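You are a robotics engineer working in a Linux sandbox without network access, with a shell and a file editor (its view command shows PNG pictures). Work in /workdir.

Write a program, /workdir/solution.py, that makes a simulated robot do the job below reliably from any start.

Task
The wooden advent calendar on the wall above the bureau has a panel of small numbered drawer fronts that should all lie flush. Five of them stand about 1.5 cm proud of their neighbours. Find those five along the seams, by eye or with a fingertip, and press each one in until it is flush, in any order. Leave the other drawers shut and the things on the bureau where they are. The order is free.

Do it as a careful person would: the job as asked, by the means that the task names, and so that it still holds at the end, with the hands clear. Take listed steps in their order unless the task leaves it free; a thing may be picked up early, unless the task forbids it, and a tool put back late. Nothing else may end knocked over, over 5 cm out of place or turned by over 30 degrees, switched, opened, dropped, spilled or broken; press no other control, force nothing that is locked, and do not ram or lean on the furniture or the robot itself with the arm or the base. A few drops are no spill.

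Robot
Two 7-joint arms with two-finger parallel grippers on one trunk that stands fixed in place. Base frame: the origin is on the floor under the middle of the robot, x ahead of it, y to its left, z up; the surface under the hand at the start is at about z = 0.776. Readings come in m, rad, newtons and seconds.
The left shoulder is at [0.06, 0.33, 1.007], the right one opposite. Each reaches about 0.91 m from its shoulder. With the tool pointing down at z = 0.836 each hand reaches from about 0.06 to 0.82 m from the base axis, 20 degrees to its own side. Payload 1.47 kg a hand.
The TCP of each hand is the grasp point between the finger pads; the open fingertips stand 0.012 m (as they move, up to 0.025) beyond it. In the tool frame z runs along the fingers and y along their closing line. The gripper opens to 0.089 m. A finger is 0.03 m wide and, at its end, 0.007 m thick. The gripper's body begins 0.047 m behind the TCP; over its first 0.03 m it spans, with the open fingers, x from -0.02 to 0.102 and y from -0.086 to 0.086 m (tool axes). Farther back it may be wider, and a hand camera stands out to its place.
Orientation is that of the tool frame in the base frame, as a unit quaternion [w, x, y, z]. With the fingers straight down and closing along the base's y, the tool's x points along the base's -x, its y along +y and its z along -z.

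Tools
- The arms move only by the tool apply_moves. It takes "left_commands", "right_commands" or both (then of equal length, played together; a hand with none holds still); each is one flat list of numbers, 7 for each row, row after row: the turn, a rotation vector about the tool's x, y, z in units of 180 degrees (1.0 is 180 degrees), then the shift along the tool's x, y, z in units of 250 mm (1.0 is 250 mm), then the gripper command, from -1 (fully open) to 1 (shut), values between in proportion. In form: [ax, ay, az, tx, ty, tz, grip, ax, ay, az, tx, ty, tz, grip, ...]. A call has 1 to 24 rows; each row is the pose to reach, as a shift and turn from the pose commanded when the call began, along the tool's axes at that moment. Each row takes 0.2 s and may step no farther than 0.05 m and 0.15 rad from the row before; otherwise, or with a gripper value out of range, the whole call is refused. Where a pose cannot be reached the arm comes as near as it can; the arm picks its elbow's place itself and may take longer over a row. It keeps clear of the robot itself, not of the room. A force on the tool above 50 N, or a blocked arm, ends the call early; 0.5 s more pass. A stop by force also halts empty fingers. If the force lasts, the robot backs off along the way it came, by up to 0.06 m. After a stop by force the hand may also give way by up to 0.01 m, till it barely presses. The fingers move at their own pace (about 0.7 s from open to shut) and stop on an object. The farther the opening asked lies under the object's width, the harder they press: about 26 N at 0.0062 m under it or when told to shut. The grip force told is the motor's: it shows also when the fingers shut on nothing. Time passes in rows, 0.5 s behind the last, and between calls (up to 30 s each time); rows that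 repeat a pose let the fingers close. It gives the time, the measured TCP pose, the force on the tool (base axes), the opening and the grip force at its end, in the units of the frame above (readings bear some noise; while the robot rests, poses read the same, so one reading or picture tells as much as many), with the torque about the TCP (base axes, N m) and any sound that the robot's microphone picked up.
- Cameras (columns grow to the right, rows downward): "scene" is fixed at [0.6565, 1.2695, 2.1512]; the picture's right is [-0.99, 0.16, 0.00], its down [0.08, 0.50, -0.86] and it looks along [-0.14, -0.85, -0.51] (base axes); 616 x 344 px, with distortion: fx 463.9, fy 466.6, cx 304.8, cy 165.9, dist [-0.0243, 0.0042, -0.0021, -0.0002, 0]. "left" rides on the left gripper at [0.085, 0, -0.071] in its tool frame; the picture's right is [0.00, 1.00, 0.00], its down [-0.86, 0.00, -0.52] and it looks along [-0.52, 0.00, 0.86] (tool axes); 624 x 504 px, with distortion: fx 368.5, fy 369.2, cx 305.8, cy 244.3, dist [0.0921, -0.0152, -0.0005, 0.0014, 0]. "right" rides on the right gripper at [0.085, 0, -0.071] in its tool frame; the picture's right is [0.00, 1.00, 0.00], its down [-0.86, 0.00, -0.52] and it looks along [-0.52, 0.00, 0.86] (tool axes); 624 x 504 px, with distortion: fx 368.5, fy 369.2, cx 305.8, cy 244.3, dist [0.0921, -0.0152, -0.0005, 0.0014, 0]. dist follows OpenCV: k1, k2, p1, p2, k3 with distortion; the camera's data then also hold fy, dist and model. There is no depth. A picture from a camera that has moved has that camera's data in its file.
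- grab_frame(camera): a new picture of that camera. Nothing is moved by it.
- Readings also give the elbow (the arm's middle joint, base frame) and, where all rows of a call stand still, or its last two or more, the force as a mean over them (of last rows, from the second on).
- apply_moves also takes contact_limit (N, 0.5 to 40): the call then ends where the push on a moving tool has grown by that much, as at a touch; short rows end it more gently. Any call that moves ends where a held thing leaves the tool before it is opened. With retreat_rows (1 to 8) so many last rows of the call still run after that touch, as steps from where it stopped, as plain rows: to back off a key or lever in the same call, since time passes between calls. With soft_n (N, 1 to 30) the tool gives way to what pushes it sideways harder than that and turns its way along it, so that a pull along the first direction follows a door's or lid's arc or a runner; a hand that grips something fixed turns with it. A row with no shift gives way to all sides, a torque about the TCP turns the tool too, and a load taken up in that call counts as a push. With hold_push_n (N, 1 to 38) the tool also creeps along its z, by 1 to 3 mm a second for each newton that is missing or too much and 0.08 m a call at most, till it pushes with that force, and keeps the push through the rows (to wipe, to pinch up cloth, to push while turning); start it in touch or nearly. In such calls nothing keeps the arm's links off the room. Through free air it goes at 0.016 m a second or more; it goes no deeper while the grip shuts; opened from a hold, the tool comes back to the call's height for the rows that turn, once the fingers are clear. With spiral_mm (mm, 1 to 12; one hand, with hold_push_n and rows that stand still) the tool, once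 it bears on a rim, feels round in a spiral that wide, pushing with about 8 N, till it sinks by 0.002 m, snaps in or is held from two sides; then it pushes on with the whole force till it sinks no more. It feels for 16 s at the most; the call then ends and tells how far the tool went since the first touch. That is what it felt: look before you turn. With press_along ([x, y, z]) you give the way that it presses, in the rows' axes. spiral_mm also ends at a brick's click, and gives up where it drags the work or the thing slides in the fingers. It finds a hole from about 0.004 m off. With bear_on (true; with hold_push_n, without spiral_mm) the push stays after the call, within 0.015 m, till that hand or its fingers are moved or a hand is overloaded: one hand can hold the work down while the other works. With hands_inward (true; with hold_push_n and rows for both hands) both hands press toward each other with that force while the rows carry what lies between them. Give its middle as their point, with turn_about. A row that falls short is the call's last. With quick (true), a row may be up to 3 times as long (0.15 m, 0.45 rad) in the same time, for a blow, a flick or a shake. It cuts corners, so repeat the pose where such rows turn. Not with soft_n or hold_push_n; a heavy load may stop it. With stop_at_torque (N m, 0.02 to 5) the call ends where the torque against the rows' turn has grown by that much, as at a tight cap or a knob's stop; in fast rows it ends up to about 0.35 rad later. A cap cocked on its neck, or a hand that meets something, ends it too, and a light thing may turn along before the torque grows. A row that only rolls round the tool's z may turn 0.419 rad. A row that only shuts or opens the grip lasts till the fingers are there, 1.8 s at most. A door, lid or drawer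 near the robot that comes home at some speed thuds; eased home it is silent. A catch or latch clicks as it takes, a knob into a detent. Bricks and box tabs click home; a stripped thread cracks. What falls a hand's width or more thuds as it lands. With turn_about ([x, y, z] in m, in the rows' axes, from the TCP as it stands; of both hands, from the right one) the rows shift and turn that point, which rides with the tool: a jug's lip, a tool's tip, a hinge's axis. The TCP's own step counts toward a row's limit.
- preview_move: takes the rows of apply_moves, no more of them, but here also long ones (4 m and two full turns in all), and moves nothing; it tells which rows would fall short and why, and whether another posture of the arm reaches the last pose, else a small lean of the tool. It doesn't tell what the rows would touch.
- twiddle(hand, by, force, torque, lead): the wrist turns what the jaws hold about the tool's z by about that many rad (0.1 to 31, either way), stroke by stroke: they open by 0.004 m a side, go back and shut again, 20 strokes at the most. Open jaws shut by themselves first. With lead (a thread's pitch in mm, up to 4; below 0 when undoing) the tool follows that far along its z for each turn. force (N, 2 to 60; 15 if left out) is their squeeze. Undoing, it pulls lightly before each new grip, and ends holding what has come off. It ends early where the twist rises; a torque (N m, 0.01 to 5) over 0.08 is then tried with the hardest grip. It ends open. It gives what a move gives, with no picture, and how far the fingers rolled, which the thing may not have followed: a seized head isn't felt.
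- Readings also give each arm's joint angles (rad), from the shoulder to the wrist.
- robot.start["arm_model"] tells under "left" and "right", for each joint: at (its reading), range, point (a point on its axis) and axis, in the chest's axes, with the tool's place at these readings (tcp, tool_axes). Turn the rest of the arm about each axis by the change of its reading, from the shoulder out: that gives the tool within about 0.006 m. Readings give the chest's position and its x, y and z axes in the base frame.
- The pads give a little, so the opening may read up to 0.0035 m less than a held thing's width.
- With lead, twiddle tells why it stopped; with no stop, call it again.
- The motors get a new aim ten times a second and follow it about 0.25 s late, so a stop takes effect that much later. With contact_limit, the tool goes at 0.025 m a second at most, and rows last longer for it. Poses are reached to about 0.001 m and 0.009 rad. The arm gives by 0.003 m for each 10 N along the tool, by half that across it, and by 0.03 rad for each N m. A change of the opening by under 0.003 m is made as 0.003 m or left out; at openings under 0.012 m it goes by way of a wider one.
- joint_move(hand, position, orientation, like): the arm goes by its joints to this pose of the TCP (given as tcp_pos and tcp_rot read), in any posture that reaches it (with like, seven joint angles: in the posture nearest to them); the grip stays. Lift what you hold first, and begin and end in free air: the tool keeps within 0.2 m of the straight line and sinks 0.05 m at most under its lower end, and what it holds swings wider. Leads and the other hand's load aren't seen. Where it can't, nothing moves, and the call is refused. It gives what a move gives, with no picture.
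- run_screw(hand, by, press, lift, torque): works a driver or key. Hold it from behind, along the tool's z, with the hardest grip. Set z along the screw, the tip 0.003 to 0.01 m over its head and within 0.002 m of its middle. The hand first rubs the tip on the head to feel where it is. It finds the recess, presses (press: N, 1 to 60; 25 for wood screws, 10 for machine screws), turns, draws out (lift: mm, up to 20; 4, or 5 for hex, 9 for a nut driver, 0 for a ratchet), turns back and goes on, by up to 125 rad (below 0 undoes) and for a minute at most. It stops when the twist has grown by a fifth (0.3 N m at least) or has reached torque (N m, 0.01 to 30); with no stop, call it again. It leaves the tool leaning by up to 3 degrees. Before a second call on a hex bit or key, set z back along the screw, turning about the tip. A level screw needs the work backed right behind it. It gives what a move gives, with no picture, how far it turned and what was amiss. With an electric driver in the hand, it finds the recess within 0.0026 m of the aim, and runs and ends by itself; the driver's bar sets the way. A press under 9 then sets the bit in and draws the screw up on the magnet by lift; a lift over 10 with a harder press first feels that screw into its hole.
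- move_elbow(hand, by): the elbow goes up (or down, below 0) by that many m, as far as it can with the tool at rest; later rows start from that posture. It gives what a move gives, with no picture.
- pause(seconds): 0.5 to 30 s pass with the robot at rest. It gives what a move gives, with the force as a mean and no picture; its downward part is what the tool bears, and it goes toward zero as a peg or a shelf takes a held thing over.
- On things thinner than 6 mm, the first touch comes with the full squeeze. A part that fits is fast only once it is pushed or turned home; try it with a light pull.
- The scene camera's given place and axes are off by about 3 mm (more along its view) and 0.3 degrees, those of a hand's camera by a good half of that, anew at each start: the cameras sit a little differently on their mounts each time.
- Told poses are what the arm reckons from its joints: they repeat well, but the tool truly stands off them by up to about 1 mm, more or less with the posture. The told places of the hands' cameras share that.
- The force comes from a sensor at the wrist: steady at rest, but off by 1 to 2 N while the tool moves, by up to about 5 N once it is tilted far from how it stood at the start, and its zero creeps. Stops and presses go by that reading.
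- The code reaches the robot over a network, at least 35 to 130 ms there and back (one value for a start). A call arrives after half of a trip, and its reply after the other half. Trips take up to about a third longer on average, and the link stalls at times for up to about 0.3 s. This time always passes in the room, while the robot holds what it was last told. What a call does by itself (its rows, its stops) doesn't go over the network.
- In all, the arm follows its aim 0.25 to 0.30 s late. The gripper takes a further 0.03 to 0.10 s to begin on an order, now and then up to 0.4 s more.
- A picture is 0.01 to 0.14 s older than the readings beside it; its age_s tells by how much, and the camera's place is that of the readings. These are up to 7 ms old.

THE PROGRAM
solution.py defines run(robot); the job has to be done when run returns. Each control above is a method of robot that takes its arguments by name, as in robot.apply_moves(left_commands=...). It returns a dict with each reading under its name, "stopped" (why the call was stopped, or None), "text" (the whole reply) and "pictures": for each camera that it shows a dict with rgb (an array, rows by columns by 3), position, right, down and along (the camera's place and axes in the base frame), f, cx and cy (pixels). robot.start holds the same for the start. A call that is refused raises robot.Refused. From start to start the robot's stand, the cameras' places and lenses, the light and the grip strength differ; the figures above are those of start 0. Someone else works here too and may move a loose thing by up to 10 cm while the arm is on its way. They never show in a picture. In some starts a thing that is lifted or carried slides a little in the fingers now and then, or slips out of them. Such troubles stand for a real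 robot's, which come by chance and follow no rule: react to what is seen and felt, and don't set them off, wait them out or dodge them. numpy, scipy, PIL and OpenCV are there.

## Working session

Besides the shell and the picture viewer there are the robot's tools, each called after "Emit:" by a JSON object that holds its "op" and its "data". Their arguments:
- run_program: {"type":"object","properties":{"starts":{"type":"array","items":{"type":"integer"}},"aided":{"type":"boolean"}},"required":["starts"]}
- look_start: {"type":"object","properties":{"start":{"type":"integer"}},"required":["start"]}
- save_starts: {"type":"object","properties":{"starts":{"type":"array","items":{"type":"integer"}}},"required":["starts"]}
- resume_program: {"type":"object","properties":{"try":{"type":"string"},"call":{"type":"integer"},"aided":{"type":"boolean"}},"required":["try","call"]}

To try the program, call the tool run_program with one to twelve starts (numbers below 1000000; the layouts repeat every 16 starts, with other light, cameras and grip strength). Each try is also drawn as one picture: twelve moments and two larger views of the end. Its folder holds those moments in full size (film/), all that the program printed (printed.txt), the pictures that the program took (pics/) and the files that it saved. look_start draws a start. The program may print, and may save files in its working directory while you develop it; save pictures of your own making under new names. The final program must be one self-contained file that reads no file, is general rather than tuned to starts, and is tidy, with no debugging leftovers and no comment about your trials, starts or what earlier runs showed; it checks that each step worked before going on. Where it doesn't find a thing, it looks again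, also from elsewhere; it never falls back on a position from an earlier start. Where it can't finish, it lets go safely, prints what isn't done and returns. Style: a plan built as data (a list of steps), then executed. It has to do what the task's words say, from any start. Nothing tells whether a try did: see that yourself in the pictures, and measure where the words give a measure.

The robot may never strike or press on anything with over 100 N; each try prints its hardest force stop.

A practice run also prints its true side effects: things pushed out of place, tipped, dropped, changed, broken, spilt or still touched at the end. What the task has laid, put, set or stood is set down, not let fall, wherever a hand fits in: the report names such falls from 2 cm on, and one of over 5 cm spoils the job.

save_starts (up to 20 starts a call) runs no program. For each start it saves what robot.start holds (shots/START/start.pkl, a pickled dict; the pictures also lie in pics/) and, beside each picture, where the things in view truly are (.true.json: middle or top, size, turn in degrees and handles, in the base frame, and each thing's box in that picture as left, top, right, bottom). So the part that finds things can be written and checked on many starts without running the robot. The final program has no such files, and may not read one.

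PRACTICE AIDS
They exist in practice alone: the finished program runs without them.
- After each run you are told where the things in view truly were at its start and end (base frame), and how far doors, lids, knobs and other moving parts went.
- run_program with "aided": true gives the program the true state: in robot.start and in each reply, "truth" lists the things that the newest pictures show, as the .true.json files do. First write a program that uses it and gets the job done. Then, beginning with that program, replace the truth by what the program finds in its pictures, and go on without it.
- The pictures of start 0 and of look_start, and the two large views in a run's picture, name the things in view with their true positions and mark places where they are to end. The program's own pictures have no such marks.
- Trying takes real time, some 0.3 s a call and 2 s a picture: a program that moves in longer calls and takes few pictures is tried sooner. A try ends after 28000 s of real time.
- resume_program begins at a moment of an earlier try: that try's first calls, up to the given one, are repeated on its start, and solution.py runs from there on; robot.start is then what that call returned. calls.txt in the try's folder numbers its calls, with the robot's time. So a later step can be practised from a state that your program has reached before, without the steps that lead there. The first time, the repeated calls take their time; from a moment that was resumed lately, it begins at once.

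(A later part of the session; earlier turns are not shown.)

```bash
cd /workdir && cp dev/v3.py solution.py && python3 -m pyflakes solution.py 2>&1 | head; python3 -c "import solution" && awk 'length>120' solution.py; grep -nE "open\(|pickle|truth|spy|start [0-9]" solution.py; sed -n '/^class Arm/,$p' solution.py | sed -n '1,75p'
```

```text
python3.13: No module named pyflakes
        return np.concatenate([off / SIGHT_ERROR, mount / MOUNT_ERROR, poses / POSE_ERROR, numbers / freedom], axis=None)
class Arm:
    """One arm, with its latest readings."""

    def __init__(self, robot, side):
        self.robot, self.side = robot, side
        self.reply = robot.start
        self.grip = OPEN
        self.free_force = self.force    # what the wrist's sensor reads in free air
        self.model = robot.start["arm_model"][side]
        self.shoulder = (np.array(robot.start["chest position"])
                         + np.array(self.model["point"][0]) @ np.array(robot.start["chest axes"]))
        self.outward = np.sign(self.shoulder[1])

    @property
    def position(self):
        return np.array(self.reply[f"{self.side}_tcp_pos"])

    @property
    def rotation(self):
        return Rotation.from_quat(np.roll(self.reply[f"{self.side}_tcp_rot"], -1))

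    @property
    def joints(self):
        return np.array(self.reply[f"{self.side}_joint angles"])

    @property
    def force(self):
        return np.array(self.reply[f"{self.side}_wrist_force"])

    def tool_pose(self, joints):
        """The tool's place and orientation, in the chest's axes, at these joint angles."""
        model = self.model
        place, rotation = np.array(model["tcp"]), Rotation.from_matrix(np.transpose(model["tool_axes"]))
        for point, axis, angle in reversed(list(zip(model["point"], model["axis"], joints - model["at"]))):
            turn = Rotation.from_rotvec(np.multiply(axis, angle))
            place, rotation = point + turn.apply(place - point), turn * rotation
        return place, rotation

    def look(self):
        return prepared(self.robot.grab_frame(camera=self.side), self.side)

    def follow(self, path, push=None):
        """Go through poses, from the present one on, with at most that push; tells whether a touch ended it."""
        options = {}
        for first in range(0, len(path) - 1, MAX_ROWS):
            if push is not None:
                # The robot counts its limit from the force that is there when a call begins.
                options["contact_limit"] = float(push - np.linalg.norm(self.force - self.free_force))
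                if options["contact_limit"] < 0.5:
                    return True
            origin, back = path[first][0], path[first][1].inv()
            rows = [[*((back * rotation).as_rotvec() / np.pi), *(back.apply(place - origin) / 0.25), self.grip]
                    for place, rotation in path[first + 1:first + 1 + MAX_ROWS]]
            self.reply = self.robot.apply_moves(**{f"{self.side}_commands": np.ravel(rows).tolist()}, **options)
            if self.reply["stopped"]:
                return True
        return False

    def shift(self, by, turn=(0.0, 0.0, 0.0), step=0.025, push=None):
        """Shift (base axes) and turn (tool axes) in even rows; tells whether a touch ended it."""
        count = int(max(1, np.ceil(np.linalg.norm(by) / step), np.ceil(np.linalg.norm(turn) / ROW_TURN)))
        return self.follow([(self.position + share * by, self.rotation * Rotation.from_rotvec(np.multiply(turn, share)))
                            for share in np.linspace(0, 1, count + 1)], push)

    def move_to(self, position, rotation, within=0.02):
        """Go straight to a pose through free air; tells whether the hand got there."""
        for _ in range(2):
            if self.shift(position - self.position, (self.rotation.inv() * rotation).as_rotvec()):
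                raise Unfinished(f"the {self.side} arm was stopped on its way: {self.reply['stopped']}")
            if (np.linalg.norm(position - self.position) < within
                    and (self.rotation.inv() * rotation).magnitude() < 10 * within):
                return True
        return False

    def swing_to(self, heading):
```

Emit:
{"op": "run_program", "data": {"starts": [1600,1617,1634,1651,1668,1685,1702,1719]}}

```text
start 1600: the program ran to its end; ended at 137 s after 71 calls; force stops 0; side effects: none; picture: runs/011_start1600/film.png
truly, at the start (base frame, m): advent drawer 9 middle [0.624, -0.744, 1.035], slid to 0.015 (shut 0.0, open 0.09); advent drawer 18 middle [0.502, -0.842, 1.097], slid to 0.015 (shut 0.0, open 0.09); advent drawer 4 middle [0.563, -0.793, 1.159], slid to 0.015 (shut 0.0, open 0.09); advent drawer 14 middle [0.442, -0.89, 1.221], slid to 0.015 (shut 0.0, open 0.09); advent drawer 19 middle [0.624, -0.744, 1.221], slid to 0.015 (shut 0.0, open 0.09); small bauble middle [0.061, -0.855, 1.035], turned 99.0 degrees; advent drawer 23 middle [0.39, -0.951, 1.221], slid to 0.0 (shut 0.0, open 0.09)
truly, at the end (base frame, m): advent drawer 9 middle [0.633, -0.755, 1.035], slid to -0.0 (shut 0.0, open 0.09); advent drawer 18 middle [0.512, -0.853, 1.097], slid to -0.0 (shut 0.0, open 0.09); advent drawer 4 middle [0.573, -0.804, 1.159], slid to -0.0 (shut 0.0, open 0.09); advent drawer 14 middle [0.451, -0.902, 1.221], slid to 0.0 (shut 0.0, open 0.09); advent drawer 19 middle [0.633, -0.755, 1.221], slid to -0.0 (shut 0.0, open 0.09); advent drawer 22 middle [0.573, -0.804, 1.221], slid to 0.0 (shut 0.0, open 0.09); advent drawer 24 middle [0.633, -0.755, 1.159], slid to 0.0 (shut 0.0, open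 0.09); advent drawer 11 middle [0.694, -0.707, 1.221], slid to 0.0 (shut 0.0, open 0.09); advent drawer 6 middle [0.694, -0.707, 1.159], slid to 0.0 (shut 0.0, open 0.09); advent drawer 10 middle [0.512, -0.853, 1.221], slid to 0.0 (shut 0.0, open 0.09); advent drawer 8 middle [0.633, -0.755, 1.097], slid to 0.0 (shut 0.0, open 0.09); advent drawer 2 middle [0.573, -0.804, 1.097], slid to 0.0 (shut 0.0, open 0.09); advent drawer 7 middle [0.512, -0.853, 1.159], slid to 0.0 (shut 0.0, open 0.09); advent drawer 15 middle [0.694, -0.707, 1.097], slid to 0.0 (shut 0.0, open 0.09); foil-wrapped chocolate middle [0.568, -0.799, 1.034], turned -51.0 degrees; advent drawer 12 middle [0.573, -0.804, 1.035], slid to 0.0 (shut 0.0, open 0.09)
truly, parts that move: advent drawer 9 slides from 0 (shut) to 90 (open) mm: 15 at the start, -0 to 15 on the way, -0 at the end; advent drawer 18 slides from 0 (shut) to 90 (open) mm: 15 at the start, -0 to 15 on the way, -0 at the end; advent drawer 4 slides from 0 (shut) to 90 (open) mm: 15 at the start, -0 to 15 on the way, -0 at the end; advent drawer 14 slides from 0 (shut) to 90 (open) mm: 15 at the start, -0 to 15 on the way, 0 at the end; advent drawer 19 slides from 0 (shut) to 90 (open) mm: 15 at the start, -0 to 15 on the way, -0 at the end; advent drawer 23 slides from 0 (shut) to 90 (open) mm: 0 at the start, 0 to 0 on the way, 0 at the end; advent drawer 22 slides from 0 (shut) to 90 (open) mm: 0 at the start, 0 to 0 on the way, 0 at the end; advent drawer 10 slides from 0 (shut) to 90 (open) mm: 0 at the start, 0 to 0 on the way, 0 at the end
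row 1 column 2 stands out by 14.8 mm
row 1 column 5 stands out by 15.0 mm
row 2 column 3 stands out by 15.0 mm
row 3 column 4 stands out by 15.0 mm
row 4 column 2 stands out by 14.9 mm
row 1 column 2: pressed to its stop, felt at -0.7 mm
row 1 column 5: pressed to its stop, felt at -0.4 mm
row 2 column 3: pressed to its stop, felt at -0.6 mm
row 3 column 4: pressed to its stop, felt at 0.1 mm
row 4 column 2: pressed to its stop, felt at -0.9 mm
row 1 column 2 stands out by -0.1 mm
row 1 column 5 stands out by 0.0 mm
row 2 column 3 stands out by -0.2 mm
row 3 column 4 stands out by 0.1 mm
row 4 column 2 stands out by 0.2 mm
Done: 5 drawers pressed flush.

start 1617: the program ran to its end; ended at 146 s after 72 calls; force stops 0; side effects: none; picture: runs/011_start1617/film.png
truly, at the start (base frame, m): advent drawer 9 middle [0.626, 0.018, 1.039], slid to 0.015 (shut 0.0, open 0.09); advent drawer 18 middle [0.623, -0.138, 1.101], slid to 0.015 (shut 0.0, open 0.09); advent drawer 4 middle [0.624, -0.06, 1.163], slid to 0.015 (shut 0.0, open 0.09); advent drawer 14 middle [0.621, -0.216, 1.225], slid to 0.015 (shut 0.0, open 0.09); advent drawer 19 middle [0.626, 0.018, 1.225], slid to 0.015 (shut 0.0, open 0.09); foil-wrapped chocolate middle [0.619, 0.019, 1.225], turned -1.0 degrees; advent drawer 11 middle [0.643, 0.096, 1.225], slid to 0.0 (shut 0.0, open 0.09); foil-wrapped chocolate middle [0.614, -0.215, 1.225], turned -1.0 degrees; advent drawer 22 middle [0.639, -0.06, 1.225], slid to 0.0 (shut 0.0, open 0.09); advent drawer 6 middle [0.643, 0.096, 1.163], slid to 0.0 (shut 0.0, open 0.09); advent drawer 24 middle [0.641, 0.018, 1.163], slid to 0.0 (shut 0.0, open 0.09); advent drawer 10 middle [0.638, -0.138, 1.225], slid to 0.0 (shut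 0.0, open 0.09); foil-wrapped chocolate middle [0.627, -0.294, 1.225], turned -1.0 degrees; advent drawer 23 middle [0.634, -0.294, 1.225], slid to 0.0 (shut 0.0, open 0.09); advent drawer 7 middle [0.638, -0.138, 1.163], slid to 0.0 (shut 0.0, open 0.09); advent drawer 13 middle [0.636, -0.216, 1.163], slid to 0.0 (shut 0.0, open 0.09)
truly, at the end (base frame, m): advent drawer 9 middle [0.641, 0.018, 1.039], slid to -0.0 (shut 0.0, open 0.09); advent drawer 18 middle [0.638, -0.138, 1.101], slid to -0.0 (shut 0.0, open 0.09); advent drawer 4 middle [0.639, -0.06, 1.163], slid to -0.0 (shut 0.0, open 0.09); advent drawer 14 middle [0.636, -0.216, 1.225], slid to -0.0 (shut 0.0, open 0.09); advent drawer 19 middle [0.641, 0.018, 1.225], slid to -0.0 (shut 0.0, open 0.09); advent drawer 22 middle [0.639, -0.06, 1.225], slid to 0.0 (shut 0.0, open 0.09); advent drawer 24 middle [0.641, 0.018, 1.163], slid to 0.0 (shut 0.0, open 0.09); advent drawer 11 middle [0.643, 0.096, 1.225], slid to 0.0 (shut 0.0, open 0.09); advent drawer 10 middle [0.638, -0.138, 1.225], slid to 0.0 (shut 0.0, open 0.09); advent drawer 6 middle [0.643, 0.096, 1.163], slid to 0.0 (shut 0.0, open 0.09); advent drawer 8 middle [0.641, 0.018, 1.101], slid to 0.0 (shut 0.0, open 0.09); advent drawer 7 middle [0.638, -0.138, 1.163], slid to 0.0 (shut 0.0, open 0.09); advent drawer 2 middle [0.639, -0.06, 1.101], slid to 0.0 (shut 0.0, open 0.09); advent drawer 15 middle [0.643, 0.096, 1.101], slid to 0.0 (shut 0.0, open 0.09); foil-wrapped chocolate middle [0.629, -0.216, 1.225], turned -1.0 degrees; foil-wrapped chocolate middle [0.632, -0.06, 1.039], turned -1.0 degrees
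truly, parts that move: advent drawer 9 slides from 0 (shut) to 90 (open) mm: 15 at the start, -0 to 15 on the way, -0 at the end; advent drawer 18 slides from 0 (shut) to 90 (open) mm: 15 at the start, -0 to 15 on the way, -0 at the end; advent drawer 4 slides from 0 (shut) to 90 (open) mm: 15 at the start, -0 to 15 on the way, -0 at the end; advent drawer 14 slides from 0 (shut) to 90 (open) mm: 15 at the start, -0 to 15 on the way, -0 at the end; advent drawer 19 slides from 0 (shut) to 90 (open) mm: 15 at the start, -0 to 15 on the way, -0 at the end; advent drawer 11 slides from 0 (shut) to 90 (open) mm: 0 at the start, 0 to 0 on the way, 0 at the end; advent drawer 22 slides from 0 (shut) to 90 (open) mm: 0 at the start, 0 to 0 on the way, 0 at the end; advent drawer 6 slides from 0 (shut) to 90 (open) mm: 0 at the start, 0 to 0 on the way, 0 at the end
row 1 column 2 stands out by 15.1 mm
row 1 column 5 stands out by 14.9 mm
row 2 column 3 stands out by 14.8 mm
row 3 column 4 stands out by 14.9 mm
row 4 column 2 stands out by 14.8 mm
row 1 column 2: pressed to its stop, felt at -0.2 mm
row 1 column 5: pressed to its stop, felt at -1.0 mm
row 2 column 3: pressed to its stop, felt at -0.8 mm
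row 3 column 4: pressed to its stop, felt at -0.8 mm
row 4 column 2: pressed to its stop, felt at -0.4 mm
row 1 column 2 stands out by -0.0 mm
row 1 column 5 stands out by 0.1 mm
row 2 column 3 stands out by 0.0 mm
row 3 column 4 stands out by 0.0 mm
row 4 column 2 stands out by 0.2 mm
Done: 5 drawers pressed flush.

start 1634: the program ran to its end; ended at 152 s after 72 calls; force stops 0; side effects: none; picture: runs/011_start1634/film.png
truly, at the start (base frame, m): advent drawer 9 middle [0.738, 0.047, 1.043], slid to 0.015 (shut 0.0, open 0.09); advent drawer 18 middle [0.738, -0.109, 1.105], slid to 0.015 (shut 0.0, open 0.09); advent drawer 4 middle [0.738, -0.031, 1.167], slid to 0.015 (shut 0.0, open 0.09); advent drawer 14 middle [0.737, -0.187, 1.229], slid to 0.015 (shut 0.0, open 0.09); advent drawer 19 middle [0.738, 0.047, 1.229], slid to 0.015 (shut 0.0, open 0.09); small bauble middle [0.558, -0.445, 1.223], turned 110.0 degrees; foil-wrapped chocolate middle [0.731, 0.047, 1.229], turned 0.0 degrees
truly, at the end (base frame, m): advent drawer 9 middle [0.753, 0.047, 1.043], slid to -0.0 (shut 0.0, open 0.09); advent drawer 18 middle [0.753, -0.109, 1.105], slid to -0.0 (shut 0.0, open 0.09); advent drawer 4 middle [0.753, -0.031, 1.167], slid to -0.0 (shut 0.0, open 0.09); advent drawer 19 middle [0.753, 0.047, 1.229], slid to -0.0 (shut 0.0, open 0.09); advent drawer 22 middle [0.753, -0.031, 1.229], slid to 0.0 (shut 0.0, open 0.09); advent drawer 24 middle [0.753, 0.047, 1.167], slid to 0.0 (shut 0.0, open 0.09); advent drawer 11 middle [0.754, 0.125, 1.229], slid to 0.0 (shut 0.0, open 0.09); advent drawer 10 middle [0.753, -0.109, 1.229], slid to 0.0 (shut 0.0, open 0.09); advent drawer 6 middle [0.754, 0.125, 1.167],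 slid to 0.0 (shut 0.0, open 0.09); advent drawer 8 middle [0.753, 0.047, 1.105], slid to 0.0 (shut 0.0, open 0.09); advent drawer 2 middle [0.753, -0.031, 1.105], slid to 0.0 (shut 0.0, open 0.09); advent drawer 7 middle [0.753, -0.109, 1.167], slid to 0.0 (shut 0.0, open 0.09); foil-wrapped chocolate middle [0.747, 0.125, 1.105], turned 0.0 degrees; advent drawer 15 middle [0.754, 0.125, 1.105], slid to 0.0 (shut 0.0, open 0.09); advent drawer 12 middle [0.753, -0.031, 1.043], slid to 0.0 (shut 0.0, open 0.09); foil-wrapped chocolate middle [0.747, 0.125, 1.043], turned 0.0 degrees
truly, parts that move: advent drawer 9 slides from 0 (shut) to 90 (open) mm: 15 at the start, -0 to 15 on the way, -0 at the end; advent drawer 18 slides from 0 (shut) to 90 (open) mm: 15 at the start, -0 to 15 on the way, -0 at the end; advent drawer 4 slides from 0 (shut) to 90 (open) mm: 15 at the start, -0 to 15 on the way, -0 at the end; advent drawer 14 slides from 0 (shut) to 90 (open) mm: 15 at the start, -0 to 15 on the way, -0 at the end; advent drawer 19 slides from 0 (shut) to 90 (open) mm: 15 at the start, -0 to 15 on the way, -0 at the end; advent drawer 10 slides from 0 (shut) to 90 (open) mm: 0 at the start, 0 to 0 on the way, 0 at the end; advent drawer 22 slides from 0 (shut) to 90 (open) mm: 0 at the start, 0 to 0 on the way, 0 at the end; advent drawer 7 slides from 0 (shut) to 90 (open) mm: 0 at the start, 0 to 0 on the way, 0 at the end
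row 1 column 2 stands out by 15.0 mm
row 1 column 5 stands out by 14.9 mm
row 2 column 3 stands out by 14.9 mm
row 3 column 4 stands out by 15.0 mm
row 4 column 2 stands out by 14.8 mm
row 1 column 2: pressed to its stop, felt at -1.9 mm
row 1 column 5: pressed to its stop, felt at -1.9 mm
row 2 column 3: pressed to its stop, felt at -2.0 mm
row 3 column 4: pressed to its stop, felt at -2.0 mm
row 4 column 2: pressed to its stop, felt at -2.1 mm
row 1 column 2 stands out by -0.0 mm
row 1 column 5 stands out by 0.1 mm
row 2 column 3 stands out by -0.1 mm
row 3 column 4 stands out by 0.0 mm
row 4 column 2 stands out by 0.1 mm
Done: 5 drawers pressed flush.

start 1651: the program ran to its end; ended at 138 s after 71 calls; force stops 0; side effects: none; picture: runs/011_start1651/film.png
truly, at the start (base frame, m): advent drawer 9 middle [0.617, -0.083, 1.043], slid to 0.015 (shut 0.0, open 0.09); advent drawer 18 middle [0.624, -0.239, 1.105], slid to 0.015 (shut 0.0, open 0.09); advent drawer 4 middle [0.62, -0.161, 1.167], slid to 0.015 (shut 0.0, open 0.09); advent drawer 14 middle [0.627, -0.317, 1.229], slid to 0.015 (shut 0.0, open 0.09); advent drawer 19 middle [0.617, -0.083, 1.229], slid to 0.015 (shut 0.0, open 0.09); foil-wrapped chocolate middle [0.609, -0.084, 1.228], turned 3.0 degrees; advent drawer 22 middle [0.635, -0.161, 1.229], slid to 0.0 (shut 0.0, open 0.09); advent drawer 10 middle [0.638, -0.239, 1.229], slid to 0.0 (shut 0.0, open 0.09); foil-wrapped chocolate middle [0.62, -0.318, 1.228], turned 3.0 degrees; advent drawer 7 middle [0.638, -0.239, 1.167], slid to 0.0 (shut 0.0, open 0.09); advent drawer 24 middle [0.632, -0.083, 1.167], slid to 0.0 (shut 0.0, open 0.09); advent drawer 11 middle [0.628, -0.005, 1.229], slid to 0.0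 (shut 0.0, open 0.09); foil-wrapped chocolate middle [0.616, -0.24, 1.104], turned 3.0 degrees; advent drawer 13 middle [0.642, -0.317, 1.167], slid to 0.0 (shut 0.0, open 0.09); advent drawer 2 middle [0.635, -0.161, 1.105], slid to 0.0 (shut 0.0, open 0.09); foil-wrapped chocolate middle [0.638, -0.395, 1.228], turned 3.0 degrees
truly, at the end (base frame, m): advent drawer 9 middle [0.632, -0.083, 1.043], slid to -0.0 (shut 0.0, open 0.09); advent drawer 18 middle [0.638, -0.239, 1.105], slid to -0.0 (shut 0.0, open 0.09); advent drawer 4 middle [0.635, -0.161, 1.167], slid to -0.0 (shut 0.0, open 0.09); advent drawer 14 middle [0.642, -0.317, 1.229], slid to -0.0 (shut 0.0, open 0.09); advent drawer 19 middle [0.632, -0.083, 1.229], slid to -0.0 (shut 0.0, open 0.09); advent drawer 22 middle [0.635, -0.161, 1.229], slid to 0.0 (shut 0.0, open 0.09); advent drawer 24 middle [0.632, -0.083, 1.167], slid to 0.0 (shut 0.0, open 0.09); advent drawer 11 middle [0.628, -0.005, 1.229], slid to 0.0 (shut 0.0, open 0.09); advent drawer 10 middle [0.638, -0.239, 1.229], slid to 0.0 (shut 0.0, open 0.09); advent drawer 6 middle [0.628, -0.005, 1.167], slid to 0.0 (shut 0.0, open 0.09); advent drawer 8 middle [0.632, -0.083, 1.105], slid to 0.0 (shut 0.0, open 0.09); advent drawer 7 middle [0.638, -0.239, 1.167], slid to 0.0 (shut 0.0, open 0.09); advent drawer 2 middle [0.635, -0.161, 1.105], slid to 0.0 (shut 0.0, open 0.09); advent drawer 15 middle [0.628, -0.005, 1.105], slid to 0.0 (shut 0.0, open 0.09); foil-wrapped chocolate middle [0.635, -0.317, 1.228], turned 3.0 degrees; advent drawer 12 middle [0.635, -0.161, 1.043], slid to 0.0 (shut 0.0, open 0.09)
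truly, parts that move: advent drawer 9 slides from 0 (shut) to 90 (open) mm: 15 at the start, -0 to 15 on the way, -0 at the end; advent drawer 18 slides from 0 (shut) to 90 (open) mm: 15 at the start, 0 to 15 on the way, -0 at the end; advent drawer 4 slides from 0 (shut) to 90 (open) mm: 15 at the start, -0 to 15 on the way, -0 at the end; advent drawer 14 slides from 0 (shut) to 90 (open) mm: 15 at the start, -0 to 15 on the way, -0 at the end; advent drawer 19 slides from 0 (shut) to 90 (open) mm: 15 at the start, -0 to 15 on the way, -0 at the end; advent drawer 22 slides from 0 (shut) to 90 (open) mm: 0 at the start, 0 to 0 on the way, 0 at the end; advent drawer 10 slides from 0 (shut) to 90 (open) mm: 0 at the start, 0 to 0 on the way, 0 at the end; advent drawer 7 slides from 0 (shut) to 90 (open) mm: 0 at the start, 0 to 0 on the way, 0 at the end
row 1 column 2 stands out by 15.0 mm
row 1 column 5 stands out by 15.0 mm
row 2 column 3 stands out by 14.9 mm
row 3 column 4 stands out by 14.9 mm
row 4 column 2 stands out by 15.0 mm
row 1 column 2: pressed to its stop, felt at -0.7 mm
row 1 column 5: pressed to its stop, felt at -0.3 mm
row 2 column 3: pressed to its stop, felt at -1.0 mm
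row 3 column 4: pressed to its stop, felt at -0.7 mm
row 4 column 2: pressed to its stop, felt at -0.9 mm
row 1 column 2 stands out by 0.1 mm
row 1 column 5 stands out by 0.2 mm
row 2 column 3 stands out by 0.1 mm
row 3 column 4 stands out by 0.0 mm
row 4 column 2 stands out by 0.2 mm
Done: 5 drawers pressed flush.

start 1668: the program ran to its end; ended at 144 s after 71 calls; force stops 0; side effects: none; picture: runs/011_start1668/film.png
truly, at the start (base frame, m): advent drawer 9 middle [0.767, -0.156, 1.034], slid to 0.015 (shut 0.0, open 0.09); advent drawer 18 middle [0.749, -0.311, 1.096], slid to 0.015 (shut 0.0, open 0.09); advent drawer 4 middle [0.758, -0.233, 1.158], slid to 0.015 (shut 0.0, open 0.09); advent drawer 14 middle [0.74, -0.388, 1.22], slid to 0.015 (shut 0.0, open 0.09); advent drawer 19 middle [0.767, -0.156, 1.22], slid to 0.015 (shut 0.0, open 0.09)
truly, at the end (base frame, m): advent drawer 9 middle [0.782, -0.158, 1.034], slid to -0.0 (shut 0.0, open 0.09); advent drawer 18 middle [0.764, -0.313, 1.096], slid to -0.0 (shut 0.0, open 0.09); advent drawer 4 middle [0.773, -0.235, 1.158], slid to -0.0 (shut 0.0, open 0.09); advent drawer 14 middle [0.755, -0.39, 1.22], slid to -0.0 (shut 0.0, open 0.09); advent drawer 19 middle [0.782, -0.158, 1.22], slid to -0.0 (shut 0.0, open 0.09); advent drawer 22 middle [0.773, -0.235, 1.22], slid to 0.0 (shut 0.0, open 0.09); advent drawer 24 middle [0.782, -0.158, 1.158], slid to 0.0 (shut 0.0, open 0.09); advent drawer 11 middle [0.791, -0.08, 1.22], slid to 0.0 (shut 0.0, open 0.09); advent drawer 10 middle [0.764, -0.313, 1.22], slid to 0.0 (shut 0.0, open 0.09); advent drawer 6 middle [0.791, -0.08, 1.158], slid to 0.0 (shut 0.0, open 0.09); advent drawer 8 middle [0.782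, -0.158, 1.096], slid to 0.0 (shut 0.0, open 0.09); advent drawer 7 middle [0.764, -0.313, 1.158], slid to 0.0 (shut 0.0, open 0.09); advent drawer 2 middle [0.773, -0.235, 1.096], slid to 0.0 (shut 0.0, open 0.09); advent drawer 15 middle [0.791, -0.08, 1.096], slid to 0.0 (shut 0.0, open 0.09); foil-wrapped chocolate middle [0.748, -0.389, 1.22], turned -7.0 degrees; advent drawer 12 middle [0.773, -0.235, 1.034], slid to 0.0 (shut 0.0, open 0.09)
truly, parts that move: advent drawer 9 slides from 0 (shut) to 90 (open) mm: 15 at the start, -0 to 15 on the way, -0 at the end; advent drawer 18 slides from 0 (shut) to 90 (open) mm: 15 at the start, -0 to 15 on the way, -0 at the end; advent drawer 4 slides from 0 (shut) to 90 (open) mm: 15 at the start, -0 to 15 on the way, -0 at the end; advent drawer 14 slides from 0 (shut) to 90 (open) mm: 15 at the start, -0 to 15 on the way, -0 at the end; advent drawer 19 slides from 0 (shut) to 90 (open) mm: 15 at the start, -0 to 15 on the way, -0 at the end; advent drawer 10 slides from 0 (shut) to 90 (open) mm: 0 at the start, 0 to 0 on the way, 0 at the end; advent drawer 22 slides from 0 (shut) to 90 (open) mm: 0 at the start, 0 to 0 on the way, 0 at the end; advent drawer 7 slides from 0 (shut) to 90 (open) mm: 0 at the start, 0 to 0 on the way, 0 at the end
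row 1 column 2 stands out by 15.0 mm
row 1 column 5 stands out by 15.0 mm
row 2 column 3 stands out by 15.0 mm
row 3 column 4 stands out by 15.0 mm
row 4 column 2 stands out by 15.0 mm
row 1 column 2: pressed to its stop, felt at -0.8 mm
row 1 column 5: pressed to its stop, felt at -0.3 mm
row 2 column 3: pressed to its stop, felt at -0.9 mm
row 3 column 4: pressed to its stop, felt at -0.8 mm
row 4 column 2: pressed to its stop, felt at -0.9 mm
row 1 column 2 stands out by 0.0 mm
row 1 column 5 stands out by 0.1 mm
row 2 column 3 stands out by 0.0 mm
row 3 column 4 stands out by 0.0 mm
row 4 column 2 stands out by 0.1 mm
Done: 5 drawers pressed flush.

start 1685: the program ran to its end; ended at 147 s after 72 calls; force stops 0; side effects: none; picture: runs/011_start1685/film.png
truly, at the start (base frame, m): advent drawer 9 middle [0.666, 0.082, 1.039], slid to 0.015 (shut 0.0, open 0.09); advent drawer 18 middle [0.682, -0.073, 1.101], slid to 0.015 (shut 0.0, open 0.09); advent drawer 4 middle [0.674, 0.005, 1.163], slid to 0.015 (shut 0.0, open 0.09); advent drawer 14 middle [0.689, -0.15, 1.225], slid to 0.015 (shut 0.0, open 0.09); advent drawer 19 middle [0.666, 0.082, 1.225], slid to 0.015 (shut 0.0, open 0.09); foil-wrapped chocolate middle [0.659, 0.082, 1.224], turned 6.0 degrees; advent drawer 11 middle [0.673, 0.162, 1.225], slid to 0.0 (shut 0.0, open 0.09); small bauble middle [0.538, -0.426, 1.219], turned 116.0 degrees; foil-wrapped chocolate middle [0.682, -0.151, 1.224], turned 6.0 degrees; advent drawer 22 middle [0.689, 0.006, 1.225], slid to 0.0 (shut 0.0, open 0.09); advent drawer 6 middle [0.673, 0.162, 1.163], slid to 0.0 (shut 0.0, open 0.09); advent drawer 24 middle [0.681, 0.084, 1.163], slid to 0.0 (shut 0.0, open 0.09);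 advent drawer 10 middle [0.697, -0.071, 1.225], slid to 0.0 (shut 0.0, open 0.09); foil-wrapped chocolate middle [0.705, -0.227, 1.224], turned 6.0 degrees; advent drawer 15 middle [0.673, 0.162, 1.101], slid to 0.0 (shut 0.0, open 0.09); advent drawer 8 middle [0.681, 0.084, 1.101], slid to 0.0 (shut 0.0, open 0.09)
truly, at the end (base frame, m): advent drawer 9 middle [0.681, 0.084, 1.039], slid to -0.0 (shut 0.0, open 0.09); advent drawer 18 middle [0.697, -0.071, 1.101], slid to -0.0 (shut 0.0, open 0.09); advent drawer 4 middle [0.689, 0.006, 1.163], slid to -0.0 (shut 0.0, open 0.09); advent drawer 14 middle [0.704, -0.149, 1.225], slid to -0.0 (shut 0.0, open 0.09); advent drawer 19 middle [0.681, 0.084, 1.225], slid to -0.0 (shut 0.0, open 0.09); advent drawer 22 middle [0.689, 0.006, 1.225], slid to 0.0 (shut 0.0, open 0.09); advent drawer 24 middle [0.681, 0.084, 1.163], slid to 0.0 (shut 0.0, open 0.09); advent drawer 11 middle [0.673, 0.162, 1.225], slid to 0.0 (shut 0.0, open 0.09); advent drawer 10 middle [0.697, -0.071, 1.225], slid to 0.0 (shut 0.0, open 0.09); advent drawer 6 middle [0.673, 0.162, 1.163], slid to 0.0 (shut 0.0, open 0.09); advent drawer 8 middle [0.681, 0.084, 1.101], slid to 0.0 (shut 0.0, open 0.09); advent drawer 7 middle [0.697, -0.071, 1.163], slid to 0.0 (shut 0.0, open 0.09); advent drawer 2 middle [0.689, 0.006, 1.101], slid to 0.0 (shut 0.0, open 0.09); advent drawer 15 middle [0.673, 0.162, 1.101], slid to 0.0 (shut 0.0, open 0.09); foil-wrapped chocolate middle [0.697, -0.15, 1.224], turned 6.0 degrees; advent drawer 12 middle [0.689, 0.006, 1.039], slid to 0.0 (shut 0.0, open 0.09)
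truly, parts that move: advent drawer 9 slides from 0 (shut) to 90 (open) mm: 15 at the start, -0 to 15 on the way, -0 at the end; advent drawer 18 slides from 0 (shut) to 90 (open) mm: 15 at the start, -0 to 15 on the way, -0 at the end; advent drawer 4 slides from 0 (shut) to 90 (open) mm: 15 at the start, -0 to 15 on the way, -0 at the end; advent drawer 14 slides from 0 (shut) to 90 (open) mm: 15 at the start, -0 to 15 on the way, -0 at the end; advent drawer 19 slides from 0 (shut) to 90 (open) mm: 15 at the start, -0 to 15 on the way, -0 at the end; advent drawer 11 slides from 0 (shut) to 90 (open) mm: 0 at the start, 0 to 0 on the way, 0 at the end; advent drawer 22 slides from 0 (shut) to 90 (open) mm: 0 at the start, 0 to 0 on the way, 0 at the end; advent drawer 6 slides from 0 (shut) to 90 (open) mm: 0 at the start, 0 to 0 on the way, 0 at the end
row 1 column 2 stands out by 15.0 mm
row 1 column 5 stands out by 14.9 mm
row 2 column 3 stands out by 14.9 mm
row 3 column 4 stands out by 14.9 mm
row 4 column 2 stands out by 14.9 mm
row 1 column 2: pressed to its stop, felt at -1.5 mm
row 1 column 5: pressed to its stop, felt at -1.3 mm
row 2 column 3: pressed to its stop, felt at -1.3 mm
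row 3 column 4: pressed to its stop, felt at -1.5 mm
row 4 column 2: pressed to its stop, felt at -1.6 mm
row 1 column 2 stands out by 0.1 mm
row 1 column 5 stands out by -0.3 mm
row 2 column 3 stands out by 0.1 mm
row 3 column 4 stands out by 0.0 mm
row 4 column 2 stands out by 0.0 mm
Done: 5 drawers pressed flush.

start 1702: the program ran to its end; ended at 153 s after 72 calls; force stops 0; side effects: none; picture: runs/011_start1702/film.png
truly, at the start (base frame, m): advent drawer 9 middle [0.773, 0.089, 1.039], slid to 0.015 (shut 0.0, open 0.09); advent drawer 18 middle [0.772, -0.067, 1.101], slid to 0.015 (shut 0.0, open 0.09); advent drawer 4 middle [0.773, 0.011, 1.163], slid to 0.015 (shut 0.0, open 0.09); advent drawer 14 middle [0.772, -0.145, 1.225], slid to 0.015 (shut 0.0, open 0.09); advent drawer 19 middle [0.773, 0.089, 1.225], slid to 0.015 (shut 0.0, open 0.09); small bauble middle [0.593, -0.403, 1.22], turned 110.0 degrees
truly, at the end (base frame, m): advent drawer 9 middle [0.788, 0.089, 1.039], slid to -0.0 (shut 0.0, open 0.09); advent drawer 18 middle [0.787, -0.067, 1.101], slid to -0.0 (shut 0.0, open 0.09); advent drawer 4 middle [0.788, 0.011, 1.163], slid to -0.0 (shut 0.0, open 0.09); advent drawer 14 middle [0.787, -0.145, 1.225], slid to -0.0 (shut 0.0, open 0.09); advent drawer 19 middle [0.788, 0.089, 1.225], slid to -0.0 (shut 0.0, open 0.09); advent drawer 22 middle [0.788, 0.011, 1.225], slid to 0.0 (shut 0.0, open 0.09); advent drawer 24 middle [0.788, 0.089, 1.163], slid to 0.0 (shut 0.0, open 0.09); advent drawer 11 middle [0.789, 0.167, 1.225], slid to 0.0 (shut 0.0, open 0.09); advent drawer 10 middle [0.787, -0.067, 1.225], slid to 0.0 (shut 0.0, open 0.09); advent drawer 6 middle [0.789, 0.167, 1.163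], slid to 0.0 (shut 0.0, open 0.09); advent drawer 8 middle [0.788, 0.089, 1.101], slid to 0.0 (shut 0.0, open 0.09); advent drawer 2 middle [0.788, 0.011, 1.101], slid to 0.0 (shut 0.0, open 0.09); advent drawer 7 middle [0.787, -0.067, 1.163], slid to 0.0 (shut 0.0, open 0.09); advent drawer 15 middle [0.789, 0.167, 1.101], slid to 0.0 (shut 0.0, open 0.09); advent drawer 12 middle [0.788, 0.011, 1.039], slid to 0.0 (shut 0.0, open 0.09); advent drawer 13 middle [0.787, -0.145, 1.163], slid to 0.0 (shut 0.0, open 0.09)
truly, parts that move: advent drawer 9 slides from 0 (shut) to 90 (open) mm: 15 at the start, -0 to 15 on the way, -0 at the end; advent drawer 18 slides from 0 (shut) to 90 (open) mm: 15 at the start, -0 to 15 on the way, -0 at the end; advent drawer 4 slides from 0 (shut) to 90 (open) mm: 15 at the start, -0 to 15 on the way, -0 at the end; advent drawer 14 slides from 0 (shut) to 90 (open) mm: 15 at the start, -0 to 15 on the way, -0 at the end; advent drawer 19 slides from 0 (shut) to 90 (open) mm: 15 at the start, -0 to 15 on the way, -0 at the end; advent drawer 10 slides from 0 (shut) to 90 (open) mm: 0 at the start, 0 to 0 on the way, 0 at the end; advent drawer 22 slides from 0 (shut) to 90 (open) mm: 0 at the start, 0 to 0 on the way, 0 at the end; advent drawer 7 slides from 0 (shut) to 90 (open) mm: 0 at the start, 0 to 0 on the way, 0 at the end
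row 1 column 2 stands out by 15.0 mm
row 1 column 5 stands out by 15.1 mm
row 2 column 3 stands out by 14.9 mm
row 3 column 4 stands out by 14.9 mm
row 4 column 2 stands out by 14.8 mm
row 1 column 2: pressed to its stop, felt at -1.2 mm
row 1 column 5: pressed to its stop, felt at -1.1 mm
row 2 column 3: pressed to its stop, felt at -1.1 mm
row 3 column 4: pressed to its stop, felt at -1.3 mm
row 4 column 2: pressed to its stop, felt at -1.3 mm
row 1 column 2 stands out by 0.1 mm
row 1 column 5 stands out by -0.1 mm
row 2 column 3 stands out by 0.0 mm
row 3 column 4 stands out by 0.0 mm
row 4 column 2 stands out by 0.1 mm
Done: 5 drawers pressed flush.

start 1719: the program ran to its end; ended at 151 s after 72 calls; force stops 0; side effects: none; picture: runs/011_start1719/film.png
truly, at the start (base frame, m): advent drawer 9 middle [0.691, 0.223, 1.04], slid to 0.015 (shut 0.0, open 0.09); advent drawer 18 middle [0.703, 0.067, 1.102], slid to 0.015 (shut 0.0, open 0.09); advent drawer 4 middle [0.697, 0.145, 1.164], slid to 0.015 (shut 0.0, open 0.09); advent drawer 14 middle [0.709, -0.011, 1.226], slid to 0.015 (shut 0.0, open 0.09); advent drawer 19 middle [0.691, 0.223, 1.226], slid to 0.015 (shut 0.0, open 0.09); small bauble middle [0.551, -0.282, 1.22], turned 114.0 degrees; small bauble middle [0.464, -0.304, 1.04], turned 154.0 degrees; small bauble middle [0.478, -0.392, 1.13], turned -166.0 degrees; small bauble middle [0.619, -0.254, 1.13], turned 74.0 degrees; advent drawer 23 middle [0.73, -0.087, 1.226], slid to 0.0 (shut 0.0, open 0.09)
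truly, at the end (base frame, m): advent drawer 9 middle [0.706, 0.224, 1.04], slid to -0.0 (shut 0.0, open 0.09); advent drawer 18 middle [0.718, 0.068, 1.102], slid to -0.0 (shut 0.0, open 0.09); advent drawer 4 middle [0.712, 0.146, 1.164], slid to -0.0 (shut 0.0, open 0.09); advent drawer 14 middle [0.724, -0.009, 1.226], slid to -0.0 (shut 0.0, open 0.09); advent drawer 19 middle [0.706, 0.224, 1.226], slid to -0.0 (shut 0.0, open 0.09); advent drawer 11 middle [0.7, 0.302, 1.226], slid to 0.0 (shut 0.0, open 0.09); advent drawer 6 middle [0.7, 0.302, 1.164], slid to 0.0 (shut 0.0, open 0.09); advent drawer 24 middle [0.706, 0.224, 1.164], slid to 0.0 (shut 0.0, open 0.09); advent drawer 22 middle [0.712, 0.146, 1.226], slid to 0.0 (shut 0.0, open 0.09); small bauble middle [0.551, -0.282, 1.22], turned 114.0 degrees; advent drawer 15 middle [0.7, 0.302, 1.102], slid to 0.0 (shut 0.0, open 0.09); advent drawer 8 middle [0.706, 0.224, 1.102], slid to 0.0 (shut 0.0, open 0.09); small bauble middle [0.536, -0.436, 1.22], turned -126.0 degrees; small bauble middle [0.478, -0.392, 1.13], turned -166.0 degrees; advent drawer 2 middle [0.712, 0.146, 1.102], slid to 0.0 (shut 0.0, open 0.09); foil-wrapped chocolate middle [0.693, 0.301, 1.04], turned 4.0 degrees
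truly, parts that move: advent drawer 9 slides from 0 (shut) to 90 (open) mm: 15 at the start, -0 to 15 on the way, -0 at the end; advent drawer 18 slides from 0 (shut) to 90 (open) mm: 15 at the start, -0 to 15 on the way, -0 at the end; advent drawer 4 slides from 0 (shut) to 90 (open) mm: 15 at the start, -0 to 15 on the way, -0 at the end; advent drawer 14 slides from 0 (shut) to 90 (open) mm: 15 at the start, -0 to 15 on the way, -0 at the end; advent drawer 19 slides from 0 (shut) to 90 (open) mm: 15 at the start, -0 to 15 on the way, -0 at the end; advent drawer 23 slides from 0 (shut) to 90 (open) mm: 0 at the start, 0 to 0 on the way, 0 at the end; christmas tree boughs turns from 0 (shut) to 360 (open) degrees: 0 at the start, 0 to 0 on the way, 0 at the end; advent drawer 11 slides from 0 (shut) to 90 (open) mm: 0 at the start, 0 to 0 on the way, 0 at the end
row 1 column 2 stands out by 14.9 mm
row 1 column 5 stands out by 15.0 mm
row 2 column 3 stands out by 15.0 mm
row 3 column 4 stands out by 15.1 mm
row 4 column 2 stands out by 15.0 mm
row 1 column 2: pressed to its stop, felt at -1.7 mm
row 1 column 5: pressed to its stop, felt at -2.1 mm
row 2 column 3: pressed to its stop, felt at -1.9 mm
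row 3 column 4: pressed to its stop, felt at -2.2 mm
row 4 column 2: pressed to its stop, felt at -1.5 mm
row 1 column 2 stands out by -0.0 mm
row 1 column 5 stands out by 0.1 mm
row 2 column 3 stands out by 0.0 mm
row 3 column 4 stands out by -0.1 mm
row 4 column 2 stands out by -0.1 mm
Done: 5 drawers pressed flush.
```

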